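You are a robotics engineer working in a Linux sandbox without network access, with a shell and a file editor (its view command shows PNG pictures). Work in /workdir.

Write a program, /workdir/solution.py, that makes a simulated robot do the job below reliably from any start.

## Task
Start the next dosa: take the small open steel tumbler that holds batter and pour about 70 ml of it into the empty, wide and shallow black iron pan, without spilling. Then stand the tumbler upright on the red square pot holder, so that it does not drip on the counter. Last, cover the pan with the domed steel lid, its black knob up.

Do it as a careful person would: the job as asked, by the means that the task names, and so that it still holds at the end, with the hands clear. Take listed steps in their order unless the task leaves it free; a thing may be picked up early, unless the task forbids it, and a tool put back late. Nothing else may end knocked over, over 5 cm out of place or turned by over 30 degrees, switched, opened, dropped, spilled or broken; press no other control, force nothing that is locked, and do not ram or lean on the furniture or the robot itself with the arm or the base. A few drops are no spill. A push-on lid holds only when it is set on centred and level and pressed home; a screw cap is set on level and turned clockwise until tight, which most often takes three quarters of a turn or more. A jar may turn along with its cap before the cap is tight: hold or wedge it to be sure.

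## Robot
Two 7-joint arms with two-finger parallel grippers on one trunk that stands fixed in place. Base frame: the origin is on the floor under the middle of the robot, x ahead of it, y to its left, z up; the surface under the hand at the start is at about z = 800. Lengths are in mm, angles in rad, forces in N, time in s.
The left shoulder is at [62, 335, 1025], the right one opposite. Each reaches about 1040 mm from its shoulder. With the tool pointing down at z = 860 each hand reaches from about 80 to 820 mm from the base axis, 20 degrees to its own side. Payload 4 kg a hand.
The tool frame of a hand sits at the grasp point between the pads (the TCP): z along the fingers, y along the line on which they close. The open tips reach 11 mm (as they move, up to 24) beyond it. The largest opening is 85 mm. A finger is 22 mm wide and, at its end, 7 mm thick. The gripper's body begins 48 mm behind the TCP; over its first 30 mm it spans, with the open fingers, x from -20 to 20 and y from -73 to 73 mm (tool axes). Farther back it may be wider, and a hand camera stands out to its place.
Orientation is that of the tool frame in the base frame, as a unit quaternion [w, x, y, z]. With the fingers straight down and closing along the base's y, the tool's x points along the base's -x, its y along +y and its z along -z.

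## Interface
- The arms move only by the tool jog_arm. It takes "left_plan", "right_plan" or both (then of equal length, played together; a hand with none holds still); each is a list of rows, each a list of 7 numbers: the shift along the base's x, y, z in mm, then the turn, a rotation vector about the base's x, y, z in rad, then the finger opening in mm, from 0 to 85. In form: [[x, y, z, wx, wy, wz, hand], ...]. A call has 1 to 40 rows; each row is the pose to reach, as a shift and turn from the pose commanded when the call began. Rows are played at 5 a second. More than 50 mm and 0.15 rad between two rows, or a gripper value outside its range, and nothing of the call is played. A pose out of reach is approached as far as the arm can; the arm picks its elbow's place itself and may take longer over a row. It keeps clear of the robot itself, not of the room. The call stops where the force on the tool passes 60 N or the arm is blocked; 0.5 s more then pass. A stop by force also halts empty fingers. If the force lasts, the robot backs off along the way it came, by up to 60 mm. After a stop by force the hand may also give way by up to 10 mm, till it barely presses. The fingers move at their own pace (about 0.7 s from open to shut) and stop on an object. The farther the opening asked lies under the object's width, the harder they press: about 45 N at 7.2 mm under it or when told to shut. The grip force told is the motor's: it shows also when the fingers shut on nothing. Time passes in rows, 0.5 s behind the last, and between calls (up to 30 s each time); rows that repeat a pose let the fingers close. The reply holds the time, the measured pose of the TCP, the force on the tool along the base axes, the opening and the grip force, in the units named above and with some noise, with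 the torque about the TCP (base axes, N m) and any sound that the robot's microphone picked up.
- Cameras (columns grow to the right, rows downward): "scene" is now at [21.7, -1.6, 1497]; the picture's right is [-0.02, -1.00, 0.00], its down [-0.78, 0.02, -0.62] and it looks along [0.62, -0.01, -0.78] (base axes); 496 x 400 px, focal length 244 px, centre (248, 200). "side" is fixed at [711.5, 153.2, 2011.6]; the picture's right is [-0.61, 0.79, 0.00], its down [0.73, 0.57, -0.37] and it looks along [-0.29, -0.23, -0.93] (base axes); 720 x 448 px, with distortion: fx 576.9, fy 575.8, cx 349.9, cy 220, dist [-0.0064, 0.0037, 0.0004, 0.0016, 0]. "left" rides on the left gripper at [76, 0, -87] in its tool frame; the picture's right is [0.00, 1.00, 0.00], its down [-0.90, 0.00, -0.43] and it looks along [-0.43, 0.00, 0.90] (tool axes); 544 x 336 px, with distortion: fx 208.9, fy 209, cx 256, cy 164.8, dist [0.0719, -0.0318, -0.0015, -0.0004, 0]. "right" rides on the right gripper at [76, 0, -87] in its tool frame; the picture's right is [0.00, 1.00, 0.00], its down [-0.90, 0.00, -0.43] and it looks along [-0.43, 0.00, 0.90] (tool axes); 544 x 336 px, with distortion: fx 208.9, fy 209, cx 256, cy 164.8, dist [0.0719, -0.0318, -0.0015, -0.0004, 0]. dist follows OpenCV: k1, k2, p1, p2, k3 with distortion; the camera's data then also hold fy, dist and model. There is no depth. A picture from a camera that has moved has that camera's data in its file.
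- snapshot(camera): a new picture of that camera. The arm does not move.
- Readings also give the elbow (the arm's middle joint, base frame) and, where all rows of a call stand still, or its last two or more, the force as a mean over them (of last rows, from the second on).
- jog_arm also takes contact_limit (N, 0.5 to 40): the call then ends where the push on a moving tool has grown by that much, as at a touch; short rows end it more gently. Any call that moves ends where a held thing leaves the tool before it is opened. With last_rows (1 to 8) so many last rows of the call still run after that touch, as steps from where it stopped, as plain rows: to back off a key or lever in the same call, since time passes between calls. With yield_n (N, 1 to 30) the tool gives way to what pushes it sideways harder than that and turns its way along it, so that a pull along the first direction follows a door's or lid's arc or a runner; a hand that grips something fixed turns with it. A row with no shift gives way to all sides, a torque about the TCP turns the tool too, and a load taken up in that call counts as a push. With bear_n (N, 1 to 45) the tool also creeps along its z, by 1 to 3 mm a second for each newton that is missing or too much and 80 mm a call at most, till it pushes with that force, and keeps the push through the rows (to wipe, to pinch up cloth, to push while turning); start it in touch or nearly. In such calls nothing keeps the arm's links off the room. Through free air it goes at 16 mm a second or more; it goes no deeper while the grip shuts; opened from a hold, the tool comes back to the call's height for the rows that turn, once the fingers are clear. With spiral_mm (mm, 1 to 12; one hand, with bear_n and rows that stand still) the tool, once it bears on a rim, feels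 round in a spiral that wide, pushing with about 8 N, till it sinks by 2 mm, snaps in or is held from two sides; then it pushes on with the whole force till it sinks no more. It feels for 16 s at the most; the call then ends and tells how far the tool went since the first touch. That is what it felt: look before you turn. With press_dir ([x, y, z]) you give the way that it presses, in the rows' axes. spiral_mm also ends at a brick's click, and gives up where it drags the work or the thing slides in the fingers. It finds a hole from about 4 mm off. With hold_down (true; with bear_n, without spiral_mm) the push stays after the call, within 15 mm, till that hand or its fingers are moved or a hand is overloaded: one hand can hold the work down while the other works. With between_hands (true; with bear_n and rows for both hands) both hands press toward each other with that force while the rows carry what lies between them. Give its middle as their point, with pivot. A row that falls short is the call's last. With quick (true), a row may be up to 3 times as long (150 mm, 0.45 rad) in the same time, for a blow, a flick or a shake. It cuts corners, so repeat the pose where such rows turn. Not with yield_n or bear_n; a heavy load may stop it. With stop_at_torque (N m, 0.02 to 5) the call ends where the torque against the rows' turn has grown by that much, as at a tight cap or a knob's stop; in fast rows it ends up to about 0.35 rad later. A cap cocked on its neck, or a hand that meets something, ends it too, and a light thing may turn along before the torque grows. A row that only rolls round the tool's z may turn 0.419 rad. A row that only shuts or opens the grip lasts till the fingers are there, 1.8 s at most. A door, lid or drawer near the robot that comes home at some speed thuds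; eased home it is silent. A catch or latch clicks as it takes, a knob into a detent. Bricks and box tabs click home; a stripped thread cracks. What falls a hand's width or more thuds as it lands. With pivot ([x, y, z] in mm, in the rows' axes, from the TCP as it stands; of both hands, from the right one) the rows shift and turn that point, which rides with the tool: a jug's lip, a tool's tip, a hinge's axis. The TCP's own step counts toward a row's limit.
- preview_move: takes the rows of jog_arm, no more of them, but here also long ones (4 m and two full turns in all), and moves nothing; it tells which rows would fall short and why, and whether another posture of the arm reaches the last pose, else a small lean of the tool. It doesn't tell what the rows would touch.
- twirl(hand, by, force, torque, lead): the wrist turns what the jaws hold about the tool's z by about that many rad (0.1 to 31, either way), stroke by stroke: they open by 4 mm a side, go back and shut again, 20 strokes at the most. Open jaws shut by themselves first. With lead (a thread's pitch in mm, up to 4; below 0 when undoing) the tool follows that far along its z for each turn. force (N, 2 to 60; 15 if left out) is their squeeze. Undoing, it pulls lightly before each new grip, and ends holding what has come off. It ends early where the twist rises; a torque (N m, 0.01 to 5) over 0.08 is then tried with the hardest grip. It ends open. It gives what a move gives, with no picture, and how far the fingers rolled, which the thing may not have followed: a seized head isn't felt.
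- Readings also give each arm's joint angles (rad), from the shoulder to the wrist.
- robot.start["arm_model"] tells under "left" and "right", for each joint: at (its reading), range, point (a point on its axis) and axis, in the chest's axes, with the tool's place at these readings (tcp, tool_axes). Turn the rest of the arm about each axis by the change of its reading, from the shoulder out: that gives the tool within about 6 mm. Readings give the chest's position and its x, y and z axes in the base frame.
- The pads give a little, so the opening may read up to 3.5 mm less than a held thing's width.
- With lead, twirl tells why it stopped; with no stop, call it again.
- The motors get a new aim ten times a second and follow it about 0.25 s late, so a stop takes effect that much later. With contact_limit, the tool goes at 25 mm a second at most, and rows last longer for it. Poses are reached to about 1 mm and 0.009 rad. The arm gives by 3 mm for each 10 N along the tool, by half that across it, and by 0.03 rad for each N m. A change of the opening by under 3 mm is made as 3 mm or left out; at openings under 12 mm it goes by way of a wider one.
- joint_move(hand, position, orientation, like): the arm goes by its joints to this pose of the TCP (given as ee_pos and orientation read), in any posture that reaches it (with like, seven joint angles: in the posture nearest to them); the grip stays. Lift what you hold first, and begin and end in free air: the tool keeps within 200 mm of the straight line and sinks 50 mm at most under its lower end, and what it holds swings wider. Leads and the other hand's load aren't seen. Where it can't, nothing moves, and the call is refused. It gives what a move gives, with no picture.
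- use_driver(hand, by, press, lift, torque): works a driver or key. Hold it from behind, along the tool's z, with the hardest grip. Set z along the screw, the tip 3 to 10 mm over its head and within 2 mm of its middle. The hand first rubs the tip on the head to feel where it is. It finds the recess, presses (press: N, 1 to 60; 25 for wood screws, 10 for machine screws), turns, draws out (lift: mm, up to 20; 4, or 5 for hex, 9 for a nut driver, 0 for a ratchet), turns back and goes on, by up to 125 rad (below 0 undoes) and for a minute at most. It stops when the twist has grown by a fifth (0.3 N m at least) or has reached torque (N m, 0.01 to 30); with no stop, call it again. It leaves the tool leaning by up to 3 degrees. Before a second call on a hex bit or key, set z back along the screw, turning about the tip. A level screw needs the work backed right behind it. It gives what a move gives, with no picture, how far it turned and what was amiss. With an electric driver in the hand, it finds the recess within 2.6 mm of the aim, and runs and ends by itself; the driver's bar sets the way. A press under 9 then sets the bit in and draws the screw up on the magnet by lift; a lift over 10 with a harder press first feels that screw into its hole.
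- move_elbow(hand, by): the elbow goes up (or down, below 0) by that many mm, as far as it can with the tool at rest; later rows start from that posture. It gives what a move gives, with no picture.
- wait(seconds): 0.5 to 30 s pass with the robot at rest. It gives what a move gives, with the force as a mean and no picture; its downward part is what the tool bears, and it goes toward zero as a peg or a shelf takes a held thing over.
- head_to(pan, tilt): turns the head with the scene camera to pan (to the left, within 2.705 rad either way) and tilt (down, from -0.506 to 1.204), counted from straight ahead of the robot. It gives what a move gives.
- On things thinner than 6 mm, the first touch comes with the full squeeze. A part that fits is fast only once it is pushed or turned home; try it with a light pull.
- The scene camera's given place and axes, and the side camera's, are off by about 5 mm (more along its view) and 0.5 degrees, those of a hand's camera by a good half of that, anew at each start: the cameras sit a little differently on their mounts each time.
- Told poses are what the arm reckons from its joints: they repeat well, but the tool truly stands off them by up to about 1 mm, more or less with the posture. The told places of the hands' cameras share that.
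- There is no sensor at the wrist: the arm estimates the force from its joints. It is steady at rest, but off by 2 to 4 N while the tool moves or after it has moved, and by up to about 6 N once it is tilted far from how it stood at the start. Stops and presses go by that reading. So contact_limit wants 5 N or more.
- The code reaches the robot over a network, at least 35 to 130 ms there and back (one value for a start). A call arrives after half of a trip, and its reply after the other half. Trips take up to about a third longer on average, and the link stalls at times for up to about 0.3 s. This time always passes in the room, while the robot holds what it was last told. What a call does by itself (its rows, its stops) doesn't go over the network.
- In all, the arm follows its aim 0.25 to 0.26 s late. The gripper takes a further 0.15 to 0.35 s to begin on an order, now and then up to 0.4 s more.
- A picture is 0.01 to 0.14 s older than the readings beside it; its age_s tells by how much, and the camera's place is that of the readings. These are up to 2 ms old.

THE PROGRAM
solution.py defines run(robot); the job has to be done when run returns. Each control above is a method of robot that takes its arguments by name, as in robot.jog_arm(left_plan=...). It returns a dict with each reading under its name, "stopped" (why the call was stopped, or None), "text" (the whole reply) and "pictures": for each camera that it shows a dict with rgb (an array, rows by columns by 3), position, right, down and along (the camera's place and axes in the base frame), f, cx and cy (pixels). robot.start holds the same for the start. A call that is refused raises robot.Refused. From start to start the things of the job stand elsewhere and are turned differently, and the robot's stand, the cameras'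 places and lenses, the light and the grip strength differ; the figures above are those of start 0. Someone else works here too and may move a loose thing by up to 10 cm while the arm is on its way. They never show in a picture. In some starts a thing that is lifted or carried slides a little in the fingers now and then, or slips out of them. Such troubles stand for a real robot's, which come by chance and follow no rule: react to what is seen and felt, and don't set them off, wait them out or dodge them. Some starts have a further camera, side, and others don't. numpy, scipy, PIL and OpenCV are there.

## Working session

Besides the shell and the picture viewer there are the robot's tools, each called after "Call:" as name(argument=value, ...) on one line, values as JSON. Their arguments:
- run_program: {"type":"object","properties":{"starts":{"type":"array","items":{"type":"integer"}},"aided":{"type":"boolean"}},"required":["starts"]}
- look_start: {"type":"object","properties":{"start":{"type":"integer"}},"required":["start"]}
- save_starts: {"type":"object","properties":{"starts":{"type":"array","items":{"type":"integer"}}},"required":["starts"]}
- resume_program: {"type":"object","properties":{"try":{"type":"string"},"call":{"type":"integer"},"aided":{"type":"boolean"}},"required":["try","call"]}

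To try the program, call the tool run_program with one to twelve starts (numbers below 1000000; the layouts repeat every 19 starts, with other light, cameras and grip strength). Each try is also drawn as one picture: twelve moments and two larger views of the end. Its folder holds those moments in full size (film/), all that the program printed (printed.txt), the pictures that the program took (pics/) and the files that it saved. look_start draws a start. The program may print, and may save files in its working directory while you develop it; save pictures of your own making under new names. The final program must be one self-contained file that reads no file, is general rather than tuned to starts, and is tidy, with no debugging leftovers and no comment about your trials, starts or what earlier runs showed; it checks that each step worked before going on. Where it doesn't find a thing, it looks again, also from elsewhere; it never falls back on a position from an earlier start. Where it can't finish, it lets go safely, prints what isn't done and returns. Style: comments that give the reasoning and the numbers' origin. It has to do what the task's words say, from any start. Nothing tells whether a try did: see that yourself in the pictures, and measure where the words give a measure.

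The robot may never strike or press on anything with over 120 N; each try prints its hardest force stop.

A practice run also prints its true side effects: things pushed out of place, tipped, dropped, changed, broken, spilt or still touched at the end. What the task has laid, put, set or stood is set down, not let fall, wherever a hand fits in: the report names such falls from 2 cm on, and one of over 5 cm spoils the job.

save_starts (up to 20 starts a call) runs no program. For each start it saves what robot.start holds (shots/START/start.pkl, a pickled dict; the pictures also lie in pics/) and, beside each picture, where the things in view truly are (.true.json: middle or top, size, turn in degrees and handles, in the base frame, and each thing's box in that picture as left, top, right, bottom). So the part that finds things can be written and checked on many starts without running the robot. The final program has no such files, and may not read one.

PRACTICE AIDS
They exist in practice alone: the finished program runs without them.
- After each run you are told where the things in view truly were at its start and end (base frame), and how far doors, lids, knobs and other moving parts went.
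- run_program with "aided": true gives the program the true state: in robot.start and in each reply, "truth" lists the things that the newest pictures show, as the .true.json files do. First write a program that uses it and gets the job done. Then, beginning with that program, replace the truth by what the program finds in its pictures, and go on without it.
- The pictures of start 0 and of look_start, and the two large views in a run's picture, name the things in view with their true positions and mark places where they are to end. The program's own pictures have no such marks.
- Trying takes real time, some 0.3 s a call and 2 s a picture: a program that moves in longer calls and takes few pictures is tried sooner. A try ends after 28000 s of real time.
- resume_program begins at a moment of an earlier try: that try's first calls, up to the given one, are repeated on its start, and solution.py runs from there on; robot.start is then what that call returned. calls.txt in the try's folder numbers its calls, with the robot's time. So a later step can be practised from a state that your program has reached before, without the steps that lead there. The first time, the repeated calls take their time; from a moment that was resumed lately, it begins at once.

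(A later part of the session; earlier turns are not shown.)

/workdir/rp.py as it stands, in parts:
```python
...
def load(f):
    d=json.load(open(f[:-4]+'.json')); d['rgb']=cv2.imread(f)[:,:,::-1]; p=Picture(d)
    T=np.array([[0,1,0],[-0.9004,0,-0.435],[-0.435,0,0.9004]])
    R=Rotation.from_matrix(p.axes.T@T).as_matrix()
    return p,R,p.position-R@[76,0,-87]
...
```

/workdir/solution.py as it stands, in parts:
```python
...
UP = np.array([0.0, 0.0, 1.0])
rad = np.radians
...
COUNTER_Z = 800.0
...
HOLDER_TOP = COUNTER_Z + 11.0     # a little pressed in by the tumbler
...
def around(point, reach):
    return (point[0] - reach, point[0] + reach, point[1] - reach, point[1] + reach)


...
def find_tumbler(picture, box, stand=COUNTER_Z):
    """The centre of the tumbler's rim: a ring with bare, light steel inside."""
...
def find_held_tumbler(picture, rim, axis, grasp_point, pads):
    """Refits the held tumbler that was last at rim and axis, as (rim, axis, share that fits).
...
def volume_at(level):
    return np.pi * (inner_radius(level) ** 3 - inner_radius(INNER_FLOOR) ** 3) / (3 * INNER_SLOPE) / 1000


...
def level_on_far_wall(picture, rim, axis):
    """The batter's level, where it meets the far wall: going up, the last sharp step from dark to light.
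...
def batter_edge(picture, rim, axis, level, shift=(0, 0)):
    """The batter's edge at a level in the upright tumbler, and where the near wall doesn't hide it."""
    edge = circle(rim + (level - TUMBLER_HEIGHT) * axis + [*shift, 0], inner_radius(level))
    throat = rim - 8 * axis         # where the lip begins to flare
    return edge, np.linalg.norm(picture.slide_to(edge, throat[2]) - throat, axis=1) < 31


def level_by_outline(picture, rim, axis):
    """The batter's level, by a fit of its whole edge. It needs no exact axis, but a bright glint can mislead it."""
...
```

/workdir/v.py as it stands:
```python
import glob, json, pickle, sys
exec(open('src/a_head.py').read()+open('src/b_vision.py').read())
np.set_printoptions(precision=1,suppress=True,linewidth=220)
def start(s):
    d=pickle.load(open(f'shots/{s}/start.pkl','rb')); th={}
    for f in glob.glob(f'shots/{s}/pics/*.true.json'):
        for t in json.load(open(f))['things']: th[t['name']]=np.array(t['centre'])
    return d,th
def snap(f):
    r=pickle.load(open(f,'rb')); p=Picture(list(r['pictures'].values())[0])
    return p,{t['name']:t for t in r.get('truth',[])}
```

```bash
cd /workdir; cmp solution.py old/final_v2.py && echo same; cat > rp2.py <<'EOF'
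# replay with re-grips: a new grasp is two pictures in a row from the same low pose
from rp import *
def frames2(run):
    calls=[l.split() for l in open(run+'/calls.txt')]
    snaps=[i for i,c in enumerate(calls) if c[-1]=='snapshot']
    pics=[f for f in sorted(glob.glob(run+'/pics/*.png')) if '/000_' not in f]
    rim=None; prev=None
    for i,f in zip(snaps,pics):
        if '_left' in f: break
        if '_right' not in f: continue
        p,R,P=load(f)
        same=prev is not None and np.linalg.norm(P-prev)<3 and P[2]<890; prev=P
        if same:
            st=COUNTER_Z if P[2]<876 else HOLDER_TOP
            c=find_tumbler(p,around(P,30),st)
            if c is not None:
                rim,ax=R.T@(c-P),R.T@UP; yield f,'grasp',p,c,UP,rim@ax; continue
        if rim is None: continue
        c,a,sh=find_held_tumbler(p,P+R@rim,R@ax,P,R[:,1])
        if sh<0.6: continue
        rim=R.T@(c-P)
        if np.linalg.norm(a-R@ax)>rad(1.5): ax=R.T@a
        yield f,'read' if calls[i-1][-1]=='wait' else 'tilt',p,c,R@ax,rim@ax
if __name__=='__main__':
  for run in sys.argv[1:]:
    s=run[-3:]; top=0
    for f,kind,p,c,a,h in frames2(run):
        if kind=='tilt': top=max(top,np.degrees(np.arccos(a[2]))); continue
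        if top>20: s+=' | tilt %.1f'%top
        top=0
        s+=' | %s h%.0f %.0f'%(kind[0],h,volume_at(level_on_far_wall(p,c,a)))
        if kind=='read': s+='/%.0f v%.2f'%(volume_at(level_by_outline(p,c,a)),batter_edge(p,c,a,11)[1].mean())
    print(s)
EOF
python3 rp2.py runs/030_start*; ls runs/030_start110 runs/030_start110/film; grep -l -i warn runs/030_start*/printed.txt
python3 - <<'EOF'
import cv2, numpy as np, glob
T=[]
for r in sorted(glob.glob('/workdir/runs/030_start*')):
    f=sorted(glob.glob(r+'/pics/*_scene.png'))[-1]; a=cv2.resize(cv2.imread(f)[60:300,90:410],None,fx=1.25,fy=1.25)
    g=sorted(glob.glob(r+'/pics/*_left.png'))[-1]; b=cv2.imread(g)[:300,72:472]
    t=np.hstack([a,b]); cv2.putText(t,r[-3:],(4,18),0,0.6,(0,255,255),2); T.append(t)
cv2.imwrite('/workdir/viz/ends30.png',np.vstack([np.hstack(T[i:i+2]) for i in range(0,10,2)]))
EOF
```

```text
same
110 | g h25 126 | r h21 134/126 v0.33 | tilt 36.1 | g h24 126 | r h26 129/127 v0.49 | tilt 66.7 | r h26 68/67 v0.49 | tilt 69.0 | r h26 57/57 v0.49
111 | g h26 103 | r h26 104/106 v0.59 | tilt 72.7 | r h36 50/45 v0.53 | tilt 76.1 | r h35 28/33 v0.55
112 | g h27 113 | r h28 111/112 v0.57 | tilt 70.5 | r h27 53/52 v0.57 | tilt 73.3 | r h27 42/42 v0.57
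113 | g h30 128 | r h32 144/128 v0.52 | tilt 66.6 | r h39 71/70 v0.49 | tilt 69.4 | r h50 50/59 v0.46 | g h29 60 | r h29 57/49 v0.60
114 | g h21 124 | r h22 137/125 v0.61 | tilt 67.6 | r h22 62/64 v0.61 | tilt 69.8 | r h22 52/55 v0.61
115 | g h20 106 | r h20 110/108 v0.56 | tilt 71.6 | r h26 57/51 v0.60 | tilt 75.7 | r h28 41/38 v0.58
116 | g h22 118 | r h30 123/121 v0.47 | tilt 68.5 | r h30 58/62 v0.47 | tilt 70.8 | r h30 47/52 v0.47
117 | g h22 100 | r h22 99/100 v0.61 | tilt 74.0 | r h22 40/39 v0.61 | tilt 76.8 | r h22 30/30 v0.61
118 | g h25 110 | r h25 109/110 v0.61 | tilt 70.8 | r h25 49/49 v0.61 | tilt 74.4 | r h32 33/37 v0.53
119 | g h18 117 | r h18 113/119 v0.60 | tilt 69.3 | r h18 52/55 v0.60 | tilt 71.6 | r h18 44/48 v0.60
runs/030_start110:
calls.txt
film
film.png
pics
printed.txt
solution.py

runs/030_start110/film:
00_0s.png
01_18s.png
02_41s.png
03_71s.png
04_103s.png
05_118s.png
06_142s.png
07_184s.png
08_216s.png
09_247s.png
10_307s.png
11_356s.png
```

View /workdir/viz/ends30.png

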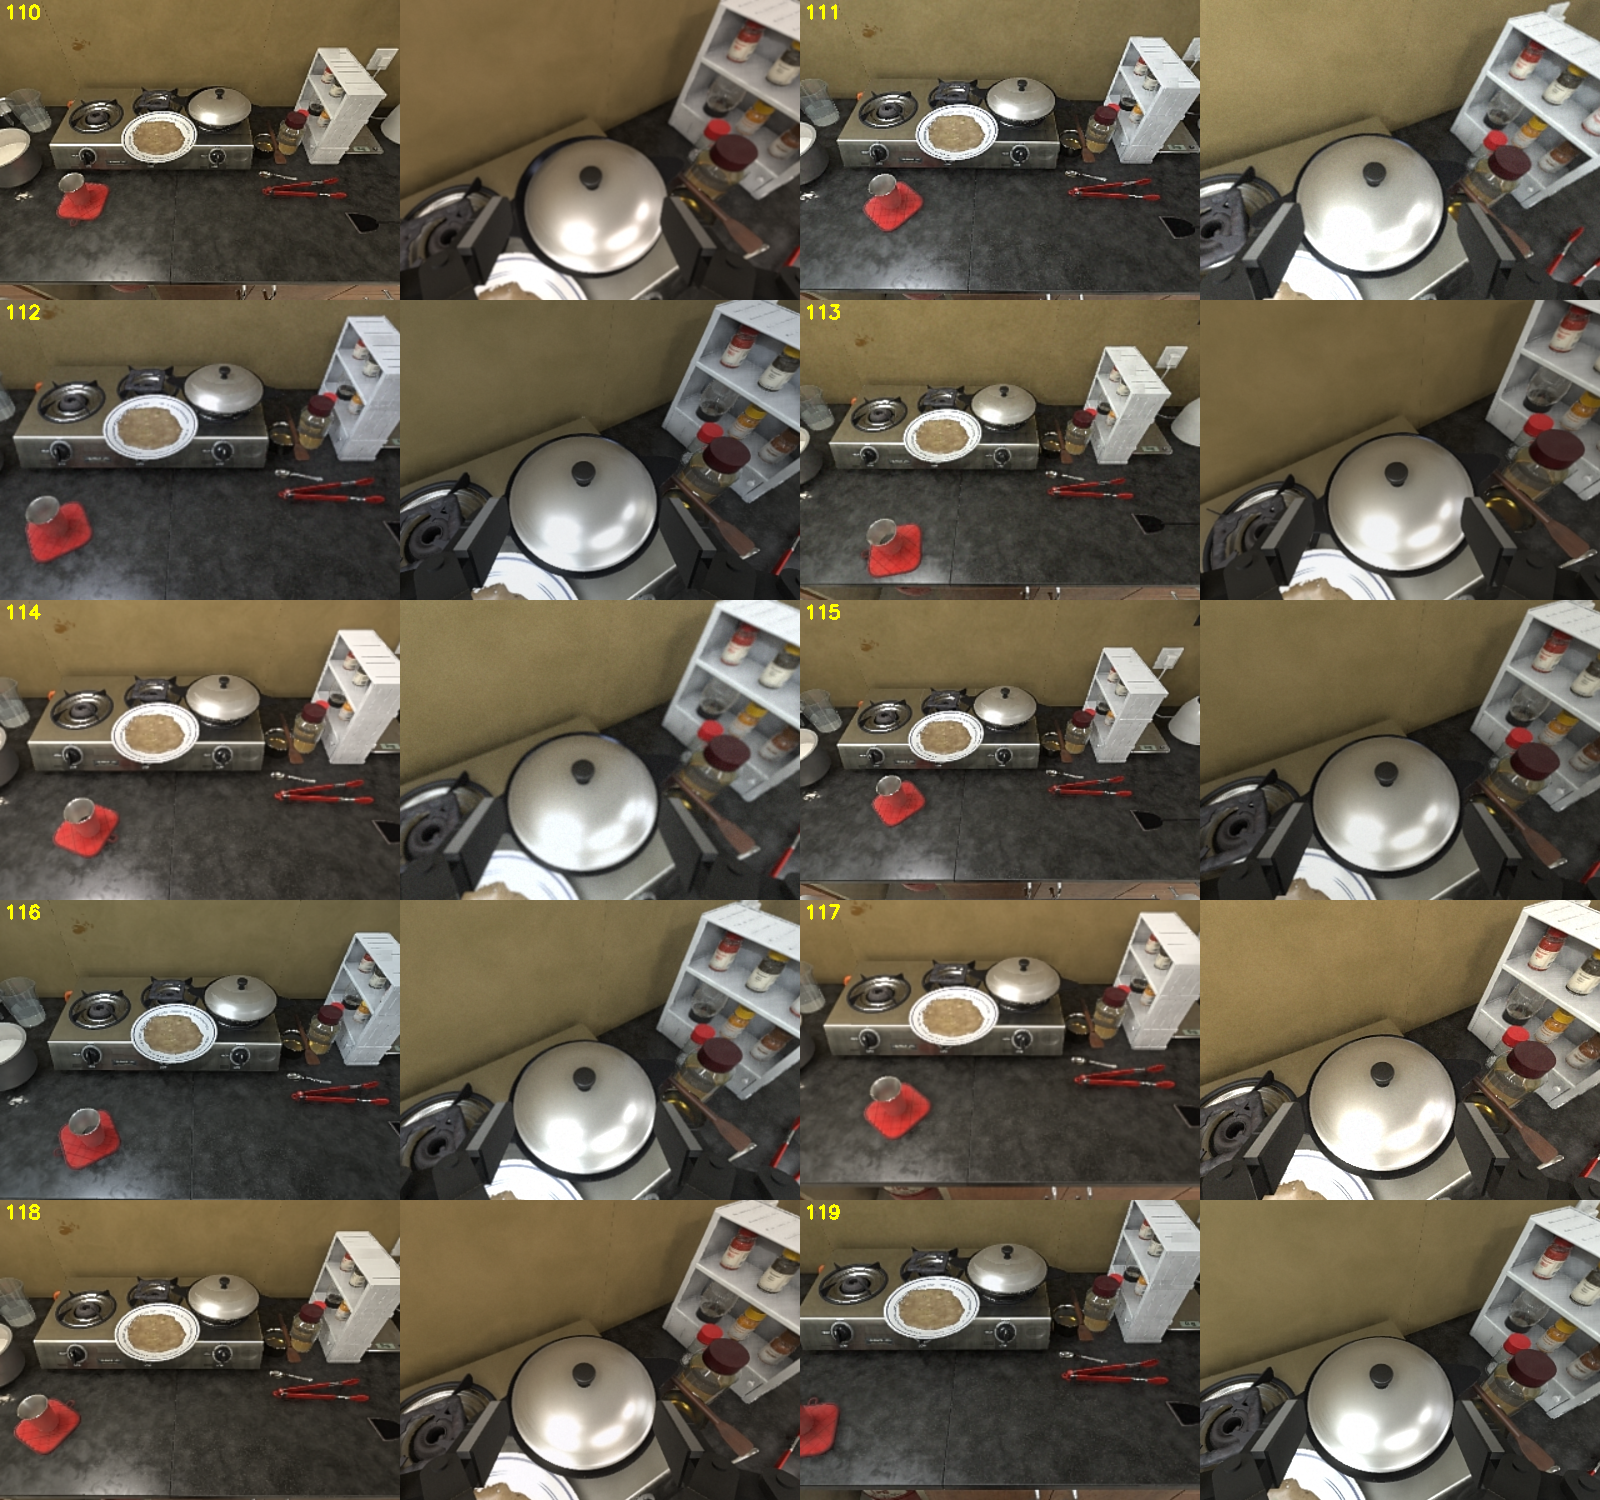

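View /workdir/runs/030_start110/film.png

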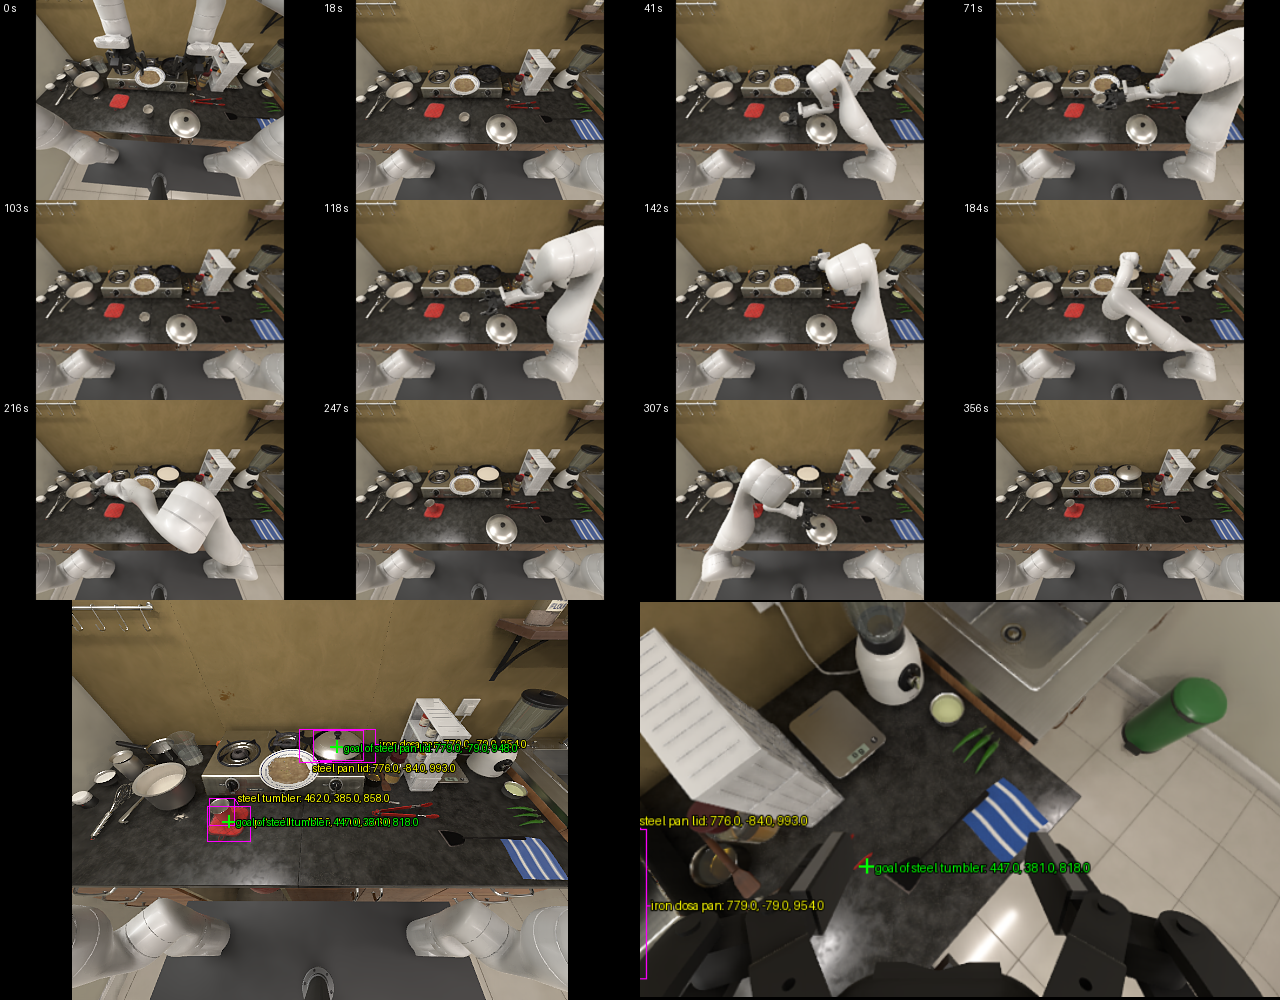

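```bash
cd /workdir; cat > t33.py <<'EOF'
from rp2 import *
for f,kind,p,c,a,h in list(frames2('runs/030_start110'))[:12]:
    R,P=load(f)[1:]; print(f.split('/')[-1],kind,'tcp',P.round(),'lean %.0f'%np.degrees(np.arccos(a[2])))
for s in (110,111,115):
    run='runs/030_start%d'%s
    print(s,[f.split('/')[-1][:3]+':%d,%d,%d'%tuple(load(f)[2]) for f in sorted(glob.glob(run+'/pics/*_left.png'))[1:]])
    L=[l.split() for l in open(run+'/calls.txt')]
    print(' '.join(l[0]+l[-1][0]+('m' if l[-1]=='joint_move' else '') for l in L[-50:]))
EOF
python3 t33.py
```

```text
022_right.png grasp tcp [350. 104. 871.] lean 0
024_right.png tilt tcp [ 350.  104. 1075.] lean 12
027_right.png tilt tcp [ 508. -205. 1114.] lean 0
029_right.png tilt tcp [ 496. -181. 1115.] lean 0
034_right.png read tcp [ 774. -123. 1059.] lean 0
041_right.png tilt tcp [350. 104. 919.] lean 0
045_right.png tilt tcp [351. 104. 877.] lean 1
063_right.png tilt tcp [ 360.  -14. 1001.] lean 36
072_right.png grasp tcp [351. 101. 872.] lean 0
075_right.png tilt tcp [ 350.  100. 1076.] lean 3
077_right.png tilt tcp [ 494. -184. 1104.] lean 0
082_right.png read tcp [ 768. -124. 1049.] lean 0
110 ['157:321,-40,998', '159:314,-109,905', '161:307,-158,858', '163:307,-158,858', '174:320,-39,998', '177:311,-108,905', '179:304,-158,858', '181:305,-157,858', '183:305,-157,1061', '185:304,-157,1068', '187:513,82,1097', '188:513,82,1097', '191:774,-78,1072', '194:773,-80,1033', '198:679,-23,1172']
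122j 123jm 124jm 125h 126s 127jm 128jm 129s 130j 131s 132j 133s 134j 135s 136j 137j 138j 139jm 140jm 141h 142s 143jm 144jm 145s 146j 147s 148j 149s 150j 151s 152j 153s 154j 155s 156j 157s 158s 159j 160s 161j 162j 163s 164j 165j 166j 167s 168jm 169jm 170h 171s
111 ['114:255,-238,997', '116:280,-295,905', '118:294,-341,857', '120:294,-341,858', '132:252,-240,997', '135:275,-297,906', '137:291,-344,857', '139:291,-344,857', '141:291,-343,1059', '143:291,-344,1059', '146:502,85,1090', '147:502,85,1090', '149:769,-70,1064', '152:768,-71,1024', '157:674,-16,1164']
85j 86jm 87jm 88h 89s 90jm 91jm 92s 93j 94s 95j 96s 97j 98s 99j 100j 101j 102jm 103jm 104h 105s 106jm 107jm 108s 109j 110s 111j 112s 113j 114s 115j 116s 117j 118s 119j 120s 121s 122j 123s 124j 125j 126s 127j 128j 129j 130s 131jm 132jm 133h 134s
115 ['114:341,39,997', '116:327,-21,906', '118:319,-69,858', '120:318,-68,858', '133:337,41,997', '135:321,-18,906', '137:313,-66,857', '139:313,-65,858', '142:313,-66,1062', '144:313,-66,1062', '146:501,123,1092', '147:500,122,1092', '149:765,-22,1062', '153:765,-22,1018', '157:667,27,1158']
85j 86jm 87jm 88h 89s 90jm 91jm 92s 93j 94s 95j 96s 97j 98s 99j 100j 101j 102jm 103jm 104h 105s 106jm 107jm 108s 109j 110s 111j 112s 113j 114s 115j 116s 117j 118s 119j 120s 121s 122j 123s 124j 125j 126s 127j 128j 129j 130s 131jm 132jm 133h 134s
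```

Call:
run_program(starts=[120,121,122,123,124,125,126,127,128])

```text
start 120: the program ran to its end; ended at 520 s after 245 calls; force stops 0; side effects: none; picture: runs/031_start120/film.png
truly, at the start (base frame, mm): steel tumbler middle [354.0, -15.0, 848.0], turned -4.0 degrees; iron dosa pan middle [829.0, -79.0, 954.0], turned -101.0 degrees; pot holder middle [329.0, 291.0, 806.0], turned 2.0 degrees; steel pan lid middle [348.0, -304.0, 832.0], turned -8.0 degrees; right burner knob middle [638.0, -74.0, 881.0], turned to 0.0 degrees (shut 0.0, open 170.0); tongs middle [565.0, -375.0, 815.0], turned -87.0 degrees; dinner plate middle [699.0, 128.0, 922.0], turned -90.0 degrees; ragi dosa middle [701.0, 131.0, 916.0], its own corners [[670.0, 221.0, 917.0], [607.0, 120.0, 911.0], [711.0, 37.0, 914.0], [795.0, 132.0, 916.0]], 100% lying open; oil spoon middle [615.0, -300.0, 807.0], turned 82.0 degrees
truly, at the end (base frame, mm): steel tumbler middle [325.0, 278.0, 858.0], turned -16.0 degrees; iron dosa pan middle [829.0, -79.0, 954.0], turned -101.0 degrees; pot holder middle [329.0, 291.0, 806.0], turned 2.0 degrees; steel pan lid middle [831.0, -80.0, 993.0], turned 32.0 degrees
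truly, parts that move: right burner knob turns from 0 (shut) to 170 (open) degrees: 0 at the start, 0 to 0 on the way, 0 at the end; middle burner knob turns from 0 (shut) to 170 (open) degrees: 0 at the start, 0 to 0 on the way, 0 at the end; left pot cupboard door turns from 0 (shut) to 108 (open) degrees: 0 at the start, 0 to 0 on the way, 0 at the end; left burner knob turns from 0 (shut) to 170 (open) degrees: 0 at the start, 0 to 0 on the way, 0 at the end; right pot cupboard door turns from 0 (shut) to 108 (open) degrees: 0 at the start, 0 to 0 on the way, 0 at the end
Trying again, since the tumbler had slid in the fingers and needs a new grip.
Trying again, since the tumbler had slid in the fingers and needs a new grip.
Trying again, since the tumbler had slid in the fingers and needs a new grip.
Poured about 70 ml.
Trying again, since the lid slipped out of the fingers.
Done: the batter is poured, the tumbler stands on the pot holder and the pan is covered.

start 121: the program ran to its end; ended at 229 s after 118 calls; force stops 0; side effects: none; picture: runs/031_start121/film.png
truly, at the start (base frame, mm): steel tumbler middle [333.0, 92.0, 848.0], turned -2.0 degrees; iron dosa pan middle [779.0, -129.0, 954.0], turned -101.0 degrees; pot holder middle [426.0, 302.0, 806.0], turned -88.0 degrees; steel pan lid middle [335.0, -320.0, 832.0], turned -95.0 degrees; right burner knob middle [588.0, -124.0, 881.0], turned to 0.0 degrees (shut 0.0, open 170.0); dinner plate middle [649.0, 78.0, 922.0], turned -90.0 degrees; ragi dosa middle [651.0, 81.0, 916.0], its own corners [[620.0, 171.0, 917.0], [557.0, 70.0, 911.0], [661.0, -13.0, 914.0], [745.0, 82.0, 916.0]], 100% lying open; left burner knob middle [588.0, 333.0, 881.0], turned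 to 0.0 degrees (shut 0.0, open 170.0)
truly, at the end (base frame, mm): steel tumbler middle [415.0, 307.0, 858.0], turned -39.0 degrees; iron dosa pan middle [779.0, -129.0, 954.0], turned -101.0 degrees; pot holder middle [426.0, 301.0, 806.0], turned -88.0 degrees; steel pan lid middle [780.0, -130.0, 993.0], turned -61.0 degrees; lid middle [690.0, -545.0, 1079.0], turned 180.0 degrees; paprika jar middle [690.0, -545.0, 1045.0], turned 180.0 degrees
truly, parts that move: right burner knob turns from 0 (shut) to 170 (open) degrees: 0 at the start, 0 to 0 on the way, 0 at the end; left burner knob turns from 0 (shut) to 170 (open) degrees: 0 at the start, 0 to 0 on the way, 0 at the end; middle burner knob turns from 0 (shut) to 170 (open) degrees: 0 at the start, 0 to 0 on the way, 0 at the end; right pot cupboard door turns from 0 (shut) to 108 (open) degrees: 0 at the start, 0 to 0 on the way, 0 at the end
Poured about 71 ml.
Done: the batter is poured, the tumbler stands on the pot holder and the pan is covered.

start 122: the program ran to its end; ended at 227 s after 118 calls; force stops 0; side effects: none; picture: runs/031_start122/film.png
truly, at the start (base frame, mm): steel tumbler middle [380.0, 20.0, 848.0], turned -139.0 degrees; iron dosa pan middle [829.0, -129.0, 954.0], turned -101.0 degrees; pot holder middle [463.0, 373.0, 806.0], turned 141.0 degrees; steel pan lid middle [364.0, -360.0, 832.0], turned 159.0 degrees; middle burner knob middle [638.0, 107.0, 881.0], turned to 0.0 degrees (shut 0.0, open 170.0); dinner plate middle [700.0, 78.0, 922.0], turned -90.0 degrees; ragi dosa middle [701.0, 80.0, 916.0], its own corners [[670.0, 171.0, 917.0], [607.0, 70.0, 911.0], [711.0, -13.0, 914.0], [795.0, 82.0, 916.0]], 100% lying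 open; right burner knob middle [638.0, -125.0, 881.0], turned to 0.0 degrees (shut 0.0, open 170.0)
truly, at the end (base frame, mm): steel tumbler middle [467.0, 386.0, 858.0], turned -172.0 degrees; iron dosa pan middle [829.0, -129.0, 954.0], turned -101.0 degrees; pot holder middle [463.0, 373.0, 806.0], turned 141.0 degrees; steel pan lid middle [829.0, -130.0, 993.0], turned -166.0 degrees
truly, parts that move: middle burner knob turns from 0 (shut) to 170 (open) degrees: 0 at the start, 0 to 0 on the way, 0 at the end; right burner knob turns from 0 (shut) to 170 (open) degrees: 0 at the start, 0 to 0 on the way, 0 at the end; left pot cupboard door turns from 0 (shut) to 108 (open) degrees: 0 at the start, 0 to 0 on the way, 0 at the end; left burner knob turns from 0 (shut) to 170 (open) degrees: 0 at the start, 0 to 0 on the way, 0 at the end; right pot cupboard door turns from 0 (shut) to 108 (open) degrees: 0 at the start, 0 to 0 on the way, 0 at the end
Poured about 70 ml.
Done: the batter is poured, the tumbler stands on the pot holder and the pan is covered.

start 123: the program ran to its end; ended at 225 s after 122 calls; force stops 0; side effects: none; picture: runs/031_start123/film.png
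truly, at the start (base frame, mm): steel tumbler middle [346.0, -61.0, 848.0], turned 20.0 degrees; iron dosa pan middle [829.0, -79.0, 954.0], turned -101.0 degrees; pot holder middle [352.0, 203.0, 806.0], turned 175.0 degrees; steel pan lid middle [356.0, -272.0, 832.0], turned -175.0 degrees; right burner knob middle [638.0, -74.0, 881.0], turned to 0.0 degrees (shut 0.0, open 170.0); middle burner knob middle [638.0, 157.0, 881.0], turned to 0.0 degrees (shut 0.0, open 170.0)
truly, at the end (base frame, mm): steel tumbler middle [355.0, 225.0, 858.0], turned 10.0 degrees; iron dosa pan middle [829.0, -79.0, 954.0], turned -101.0 degrees; pot holder middle [352.0, 203.0, 806.0], turned 175.0 degrees; steel pan lid middle [831.0, -78.0, 993.0], turned -124.0 degrees
truly, parts that move: right burner knob turns from 0 (shut) to 170 (open) degrees: 0 at the start, 0 to 0 on the way, 0 at the end; middle burner knob turns from 0 (shut) to 170 (open) degrees: 0 at the start, 0 to 0.1 on the way, 0.1 at the end; left pot cupboard door turns from 0 (shut) to 108 (open) degrees: 0 at the start, 0 to 0 on the way, 0 at the end; left burner knob turns from 0 (shut) to 170 (open) degrees: 0 at the start, 0 to 0 on the way, 0 at the end; right pot cupboard door turns from 0 (shut) to 108 (open) degrees: 0 at the start, 0 to 0 on the way, 0 at the end
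Poured about 70 ml.
Done: the batter is poured, the tumbler stands on the pot holder and the pan is covered.

start 124: the program ran to its end; ended at 229 s after 118 calls; force stops 0; side effects: none; picture: runs/031_start124/film.png
truly, at the start (base frame, mm): steel tumbler middle [236.0, 47.0, 848.0], turned -164.0 degrees; iron dosa pan middle [779.0, -79.0, 954.0], turned -101.0 degrees; pot holder middle [316.0, 372.0, 806.0], turned -5.0 degrees; steel pan lid middle [336.0, -154.0, 832.0], turned -82.0 degrees; right burner knob middle [588.0, -75.0, 881.0], turned to 0.0 degrees (shut 0.0, open 170.0); dinner plate middle [650.0, 128.0, 922.0], turned -90.0 degrees; ragi dosa middle [651.0, 131.0, 916.0], its own corners [[620.0, 221.0, 917.0], [557.0, 120.0, 911.0], [661.0, 37.0, 914.0], [745.0, 132.0, 916.0]], 100% lying open
truly, at the end (base frame, mm): steel tumbler middle [329.0, 360.0, 859.0], turned 153.0 degrees; iron dosa pan middle [779.0, -79.0, 954.0], turned -101.0 degrees; pot holder middle [317.0, 371.0, 806.0], turned -5.0 degrees; steel pan lid middle [780.0, -80.0, 993.0], turned -20.0 degrees; lid middle [690.0, -495.0, 1079.0], turned 180.0 degrees
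truly, parts that move: right burner knob turns from 0 (shut) to 170 (open) degrees: 0 at the start, 0 to 0 on the way, 0 at the end; middle burner knob turns from 0 (shut) to 170 (open) degrees: 0 at the start, 0 to 0 on the way, 0 at the end; left pot cupboard door turns from 0 (shut) to 108 (open) degrees: 0 at the start, 0 to 0 on the way, 0 at the end; left burner knob turns from 0 (shut) to 170 (open) degrees: 0 at the start, 0 to 0 on the way, 0 at the end
Poured about 70 ml.
Done: the batter is poured, the tumbler stands on the pot holder and the pan is covered.

start 125: the program ran to its end; ended at 227 s after 118 calls; force stops 0; side effects: none; picture: runs/031_start125/film.png
truly, at the start (base frame, mm): steel tumbler middle [299.0, 33.0, 848.0], turned -141.0 degrees; iron dosa pan middle [779.0, -79.0, 954.0], turned -101.0 degrees; pot holder middle [432.0, 445.0, 806.0], turned 150.0 degrees; steel pan lid middle [342.0, -221.0, 832.0], turned -92.0 degrees; right burner knob middle [588.0, -74.0, 881.0], turned to 0.0 degrees (shut 0.0, open 170.0); dinner plate middle [649.0, 128.0, 922.0], turned -90.0 degrees; ragi dosa middle [651.0, 131.0, 916.0], its own corners [[620.0, 221.0, 917.0], [557.0, 120.0, 911.0], [661.0, 37.0, 914.0], [745.0, 132.0, 916.0]], 100% lying open; left burner knob middle [588.0, 383.0, 881.0], turned to 0.0 degrees (shut 0.0, open 170.0)
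truly, at the end (base frame, mm): steel tumbler middle [437.0, 458.0, 858.0], turned 180.0 degrees; iron dosa pan middle [779.0, -79.0, 954.0], turned -101.0 degrees; pot holder middle [432.0, 444.0, 806.0], turned 150.0 degrees; steel pan lid middle [780.0, -80.0, 993.0], turned -32.0 degrees; lid middle [690.0, -495.0, 1079.0], turned 180.0 degrees
truly, parts that move: right burner knob turns from 0 (shut) to 170 (open) degrees: 0 at the start, 0 to 0 on the way, 0 at the end; left burner knob turns from 0 (shut) to 170 (open) degrees: 0 at the start, 0 to 0 on the way, 0 at the end; middle burner knob turns from 0 (shut) to 170 (open) degrees: 0 at the start, 0 to 0 on the way, 0 at the end; left pot cupboard door turns from 0 (shut) to 108 (open) degrees: 0 at the start, 0 to 0 on the way, 0 at the end; right pot cupboard door turns from 0 (shut) to 108 (open) degrees: 0 at the start, 0 to 0 on the way, 0 at the end
Poured about 69 ml.
Done: the batter is poured, the tumbler stands on the pot holder and the pan is covered.

start 126: the program ran to its end; ended at 278 s after 138 calls; force stops 0; side effects: none; picture: runs/031_start126/film.png
truly, at the start (base frame, mm): steel tumbler middle [284.0, 94.0, 848.0], turned -159.0 degrees; iron dosa pan middle [779.0, -29.0, 954.0], turned -101.0 degrees; pot holder middle [346.0, 288.0, 806.0], turned -18.0 degrees; steel pan lid middle [346.0, -107.0, 832.0], turned 178.0 degrees; dinner plate middle [649.0, 178.0, 922.0], turned -90.0 degrees; ragi dosa middle [651.0, 181.0, 916.0], its own corners [[620.0, 271.0, 917.0], [557.0, 170.0, 911.0], [661.0, 87.0, 914.0], [745.0, 182.0, 916.0]], 100% lying open; right burner knob middle [588.0, -24.0, 881.0], turned to 0.0 degrees (shut 0.0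, open 170.0); left burner knob middle [588.0, 433.0, 881.0], turned to 0.0 degrees (shut 0.0, open 170.0); oil spoon middle [565.0, -250.0, 807.0], turned 82.0 degrees
truly, at the end (base frame, mm): steel tumbler middle [342.0, 285.0, 858.0], turned -173.0 degrees; iron dosa pan middle [779.0, -29.0, 954.0], turned -101.0 degrees; pot holder middle [346.0, 288.0, 806.0], turned -18.0 degrees; steel pan lid middle [779.0, -32.0, 993.0], turned -112.0 degrees
truly, parts that move: right burner knob turns from 0 (shut) to 170 (open) degrees: 0 at the start, 0 to 0 on the way, 0 at the end; left burner knob turns from 0 (shut) to 170 (open) degrees: 0 at the start, 0 to 0 on the way, 0 at the end; middle burner knob turns from 0 (shut) to 170 (open) degrees: 0 at the start, 0 to 0 on the way, 0 at the end; left pot cupboard door turns from 0 (shut) to 108 (open) degrees: 0 at the start, 0 to 0 on the way, 0 at the end
Poured about 69 ml.
Trying again, since the lid slipped out of the fingers.
Done: the batter is poured, the tumbler stands on the pot holder and the pan is covered.

start 127: the program ran to its end; ended at 233 s after 118 calls; force stops 0; side effects: none; picture: runs/031_start127/film.png
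truly, at the start (base frame, mm): steel tumbler middle [280.0, 201.0, 848.0], turned -127.0 degrees; iron dosa pan middle [779.0, -79.0, 954.0], turned -101.0 degrees; pot holder middle [361.0, 373.0, 806.0], turned -4.0 degrees; steel pan lid middle [321.0, -197.0, 832.0], turned 16.0 degrees; dinner plate middle [650.0, 128.0, 922.0], turned -90.0 degrees; ragi dosa middle [651.0, 131.0, 916.0], its own corners [[620.0, 221.0, 917.0], [557.0, 120.0, 911.0], [661.0, 37.0, 914.0], [745.0, 132.0, 916.0]], 100% lying open; left burner knob middle [588.0, 383.0, 881.0], turned to 0.0 degrees (shut 0.0, open 170.0); right burner knob middle [588.0, -75.0, 881.0], turned to 0.0 degrees (shut 0.0, open 170.0)
truly, at the end (base frame, mm): steel tumbler middle [362.0, 361.0, 858.0], turned -161.0 degrees; iron dosa pan middle [779.0, -79.0, 954.0], turned -101.0 degrees; pot holder middle [362.0, 373.0, 806.0], turned -4.0 degrees; steel pan lid middle [780.0, -80.0, 993.0], turned 80.0 degrees; lid middle [690.0, -495.0, 1079.0], turned 180.0 degrees
truly, parts that move: left burner knob turns from 0 (shut) to 170 (open) degrees: 0 at the start, 0 to 0 on the way, 0 at the end; right burner knob turns from 0 (shut) to 170 (open) degrees: 0 at the start, 0 to 0 on the way, 0 at the end; middle burner knob turns from 0 (shut) to 170 (open) degrees: 0 at the start, 0 to 0 on the way, 0 at the end; left pot cupboard door turns from 0 (shut) to 108 (open) degrees: 0 at the start, 0 to 0 on the way, 0 at the end; right pot cupboard door turns from 0 (shut) to 108 (open) degrees: 0 at the start, 0 to 0 on the way, 0 at the end
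Poured about 70 ml.
Done: the batter is poured, the tumbler stands on the pot holder and the pan is covered.

start 128: the program ran to its end; ended at 310 s after 155 calls; force stops 0; side effects: none; picture: runs/031_start128/film.png
truly, at the start (base frame, mm): steel tumbler middle [255.0, 182.0, 848.0], turned -107.0 degrees; iron dosa pan middle [779.0, -79.0, 954.0], turned -101.0 degrees; pot holder middle [449.0, 251.0, 806.0], turned -96.0 degrees; steel pan lid middle [319.0, -98.0, 832.0], turned -84.0 degrees; right burner knob middle [588.0, -75.0, 881.0], turned to 0.0 degrees (shut 0.0, open 170.0); dinner plate middle [650.0, 128.0, 922.0], turned -90.0 degrees; ragi dosa middle [651.0, 131.0, 916.0], its own corners [[620.0, 221.0, 917.0], [557.0, 120.0, 911.0], [661.0, 37.0, 914.0], [745.0, 132.0, 916.0]], 100% lying open; left burner knob middle [588.0, 383.0, 881.0], turned to 0.0 degrees (shut 0.0, open 170.0)
truly, at the end (base frame, mm): steel tumbler middle [446.0, 242.0, 859.0], turned -134.0 degrees; iron dosa pan middle [779.0, -79.0, 954.0], turned -101.0 degrees; pot holder middle [449.0, 250.0, 806.0], turned -96.0 degrees; steel pan lid middle [780.0, -77.0, 993.0], turned -18.0 degrees; lid middle [690.0, -495.0, 1079.0], turned 180.0 degrees
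truly, parts that move: right burner knob turns from 0 (shut) to 170 (open) degrees: 0 at the start, 0 to 0 on the way, 0 at the end; left burner knob turns from 0 (shut) to 170 (open) degrees: 0 at the start, 0 to 0 on the way, 0 at the end; middle burner knob turns from 0 (shut) to 170 (open) degrees: 0 at the start, 0 to 0 on the way, 0 at the end; left pot cupboard door turns from 0 (shut) to 108 (open) degrees: 0 at the start, 0 to 0 on the way, 0 at the end
Trying again, since the tumbler had slid in the fingers and needs a new grip.
Poured about 71 ml.
Done: the batter is poured, the tumbler stands on the pot holder and the pan is covered.
```

```bash
cd /workdir; cmp solution.py old/final_v2.py && echo same; python3 rp2.py runs/031_start*; grep -l -i warn runs/031_start*/printed.txt
awk '{printf "%s | ", $0} END {print ""}' runs/031_start123/calls.txt | sed 's/jog_arm/j/g; s/snapshot/S/g; s/joint_move/JM/g; s/ s / /g'
python3 - <<'EOF'
import cv2, numpy as np, glob
T=[]
for r in sorted(glob.glob('/workdir/runs/031_start*')):
    f=sorted(glob.glob(r+'/pics/*_scene.png'))[-1]; a=cv2.resize(cv2.imread(f)[50:320,50:410],(400,300))
    g=sorted(glob.glob(r+'/pics/*_left.png'))[-1]; b=cv2.imread(g)[:300,72:472]
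    t=np.hstack([a,b]); cv2.putText(t,r[-3:],(4,18),0,0.6,(0,255,255),2); T.append(t)
T.append(T[0]*0)
cv2.imwrite('/workdir/viz/ends31.png',np.vstack([np.hstack(T[i:i+2]) for i in range(0,10,2)]))
EOF
```

```text
same
120 | g h24 126 | r h18 126/125 v0.35 | g h24 126 | r h26 124/125 v0.33 | g h23 126 | r h18 129/125 v0.38 | g h23 126 | r h29 130/125 v0.49 | tilt 67.3 | r h30 65/67 v0.48 | tilt 69.5 | r h30 55/57 v0.48
121 | g h25 101 | r h25 99/102 v0.58 | tilt 73.7 | r h25 37/40 v0.59 | tilt 76.5 | r h25 28/29 v0.58
122 | g h27 104 | r h27 102/102 v0.60 | tilt 73.3 | r h27 42/42 v0.60 | tilt 76.0 | r h27 32/32 v0.60
123 | g h21 115 | r h20 117/116 v0.61 | tilt 69.8 | r h21 53/54 v0.61 | tilt 71.7 | r h21 45/47 v0.61
124 | g h22 122 | r h22 134/122 v0.59 | tilt 68.2 | r h22 61/63 v0.59 | tilt 70.6 | r h21 51/52 v0.60
125 | g h23 120 | r h23 119/120 v0.60 | tilt 68.8 | r h23 57/57 v0.60 | tilt 70.3 | r h23 51/52 v0.60
126 | g h25 126 | r h30 132/127 v0.51 | tilt 67.0 | r h41 70/60 v0.52 | tilt 69.4 | r h41 58/62 v0.52
127 | g h27 99 | r h27 98/98 v0.59 | tilt 74.4 | r h27 37/37 v0.58 | tilt 77.3 | r h26 29/28 v0.59
128 | g h24 125 | r h18 123/124 v0.36 | g h24 125 | r h24 124/123 v0.61 | tilt 67.7 | r h24 62/61 v0.61 | tilt 70.0 | r h23 52/52 v0.61
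1 7.9 JM | 2 16.0 JM | 3 17.2 head_to | 4 17.3 S | 5 17.6 S | 6 23.2 JM | 7 30.9 JM | 8 31.0 S | 9 34.0 j | 10 34.1 S | 11 35.6 j | 12 35.6 S | 13 38.3 j | 14 38.4 S | 15 40.7 j | 16 40.8 S | 17 44.9 j | 18 44.9 S | 19 48.5 j | 20 48.5 S | 21 51.7 j | 22 51.8 S | 23 56.0 j | 24 57.2 j | 25 60.7 wait | 26 60.8 S | 27 62.0 j | 28 66.0 j | 29 66.1 S | 30 67.3 j | 31 75.3 j | 32 75.3 S | 33 76.5 j | 34 76.5 S | 35 77.7 j | 36 77.7 S | 37 78.9 j | 38 78.9 S | 39 80.1 j | 40 80.2 S | 41 81.3 j | 42 81.4 S | 43 82.7 j | 44 87.8 j | 45 91.4 wait | 46 91.5 S | 47 92.7 j | 48 97.7 j | 49 97.8 S | 50 99.0 j | 51 102.0 j | 52 102.0 S | 53 103.2 j | 54 103.3 S | 55 104.5 j | 56 104.5 S | 57 105.7 j | 58 105.7 S | 59 106.9 j | 60 107.0 S | 61 108.1 j | 62 108.2 S | 63 109.3 j | 64 114.7 j | 65 118.3 wait | 66 118.3 S | 67 119.7 j | 68 120.9 j | 69 120.9 S | 70 122.2 head_to | 71 122.2 S | 72 126.6 j | 73 126.7 S | 74 128.9 j | 75 128.9 S | 76 129.0 S | 77 130.3 j | 78 135.6 j | 79 135.7 S | 80 137.6 j | 81 139.5 j | 82 140.7 j | 83 143.3 j | 84 143.3 S | 85 145.0 j | 86 151.9 JM | 87 157.4 JM | 88 158.5 head_to | 89 158.6 S | 90 164.7 JM | 91 169.0 JM | 92 169.1 S | 93 172.9 j | 94 173.0 S | 95 175.5 j | 96 175.6 S | 97 178.1 j | 98 178.1 S | 99 182.0 j | 100 182.1 S | 101 183.4 j | 102 183.5 S | 103 189.4 j | 104 189.5 S | 105 193.2 j | 106 193.3 S | 107 196.1 j | 108 196.1 S | 109 196.8 S | 110 200.8 j | 111 200.8 S | 112 201.9 j | 113 207.1 j | 114 207.2 S | 115 208.9 j | 116 210.9 j | 117 213.6 j | 118 213.7 S | 119 217.9 JM | 120 223.5 JM | 121 224.6 head_to | 122 224.6 S | 
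```

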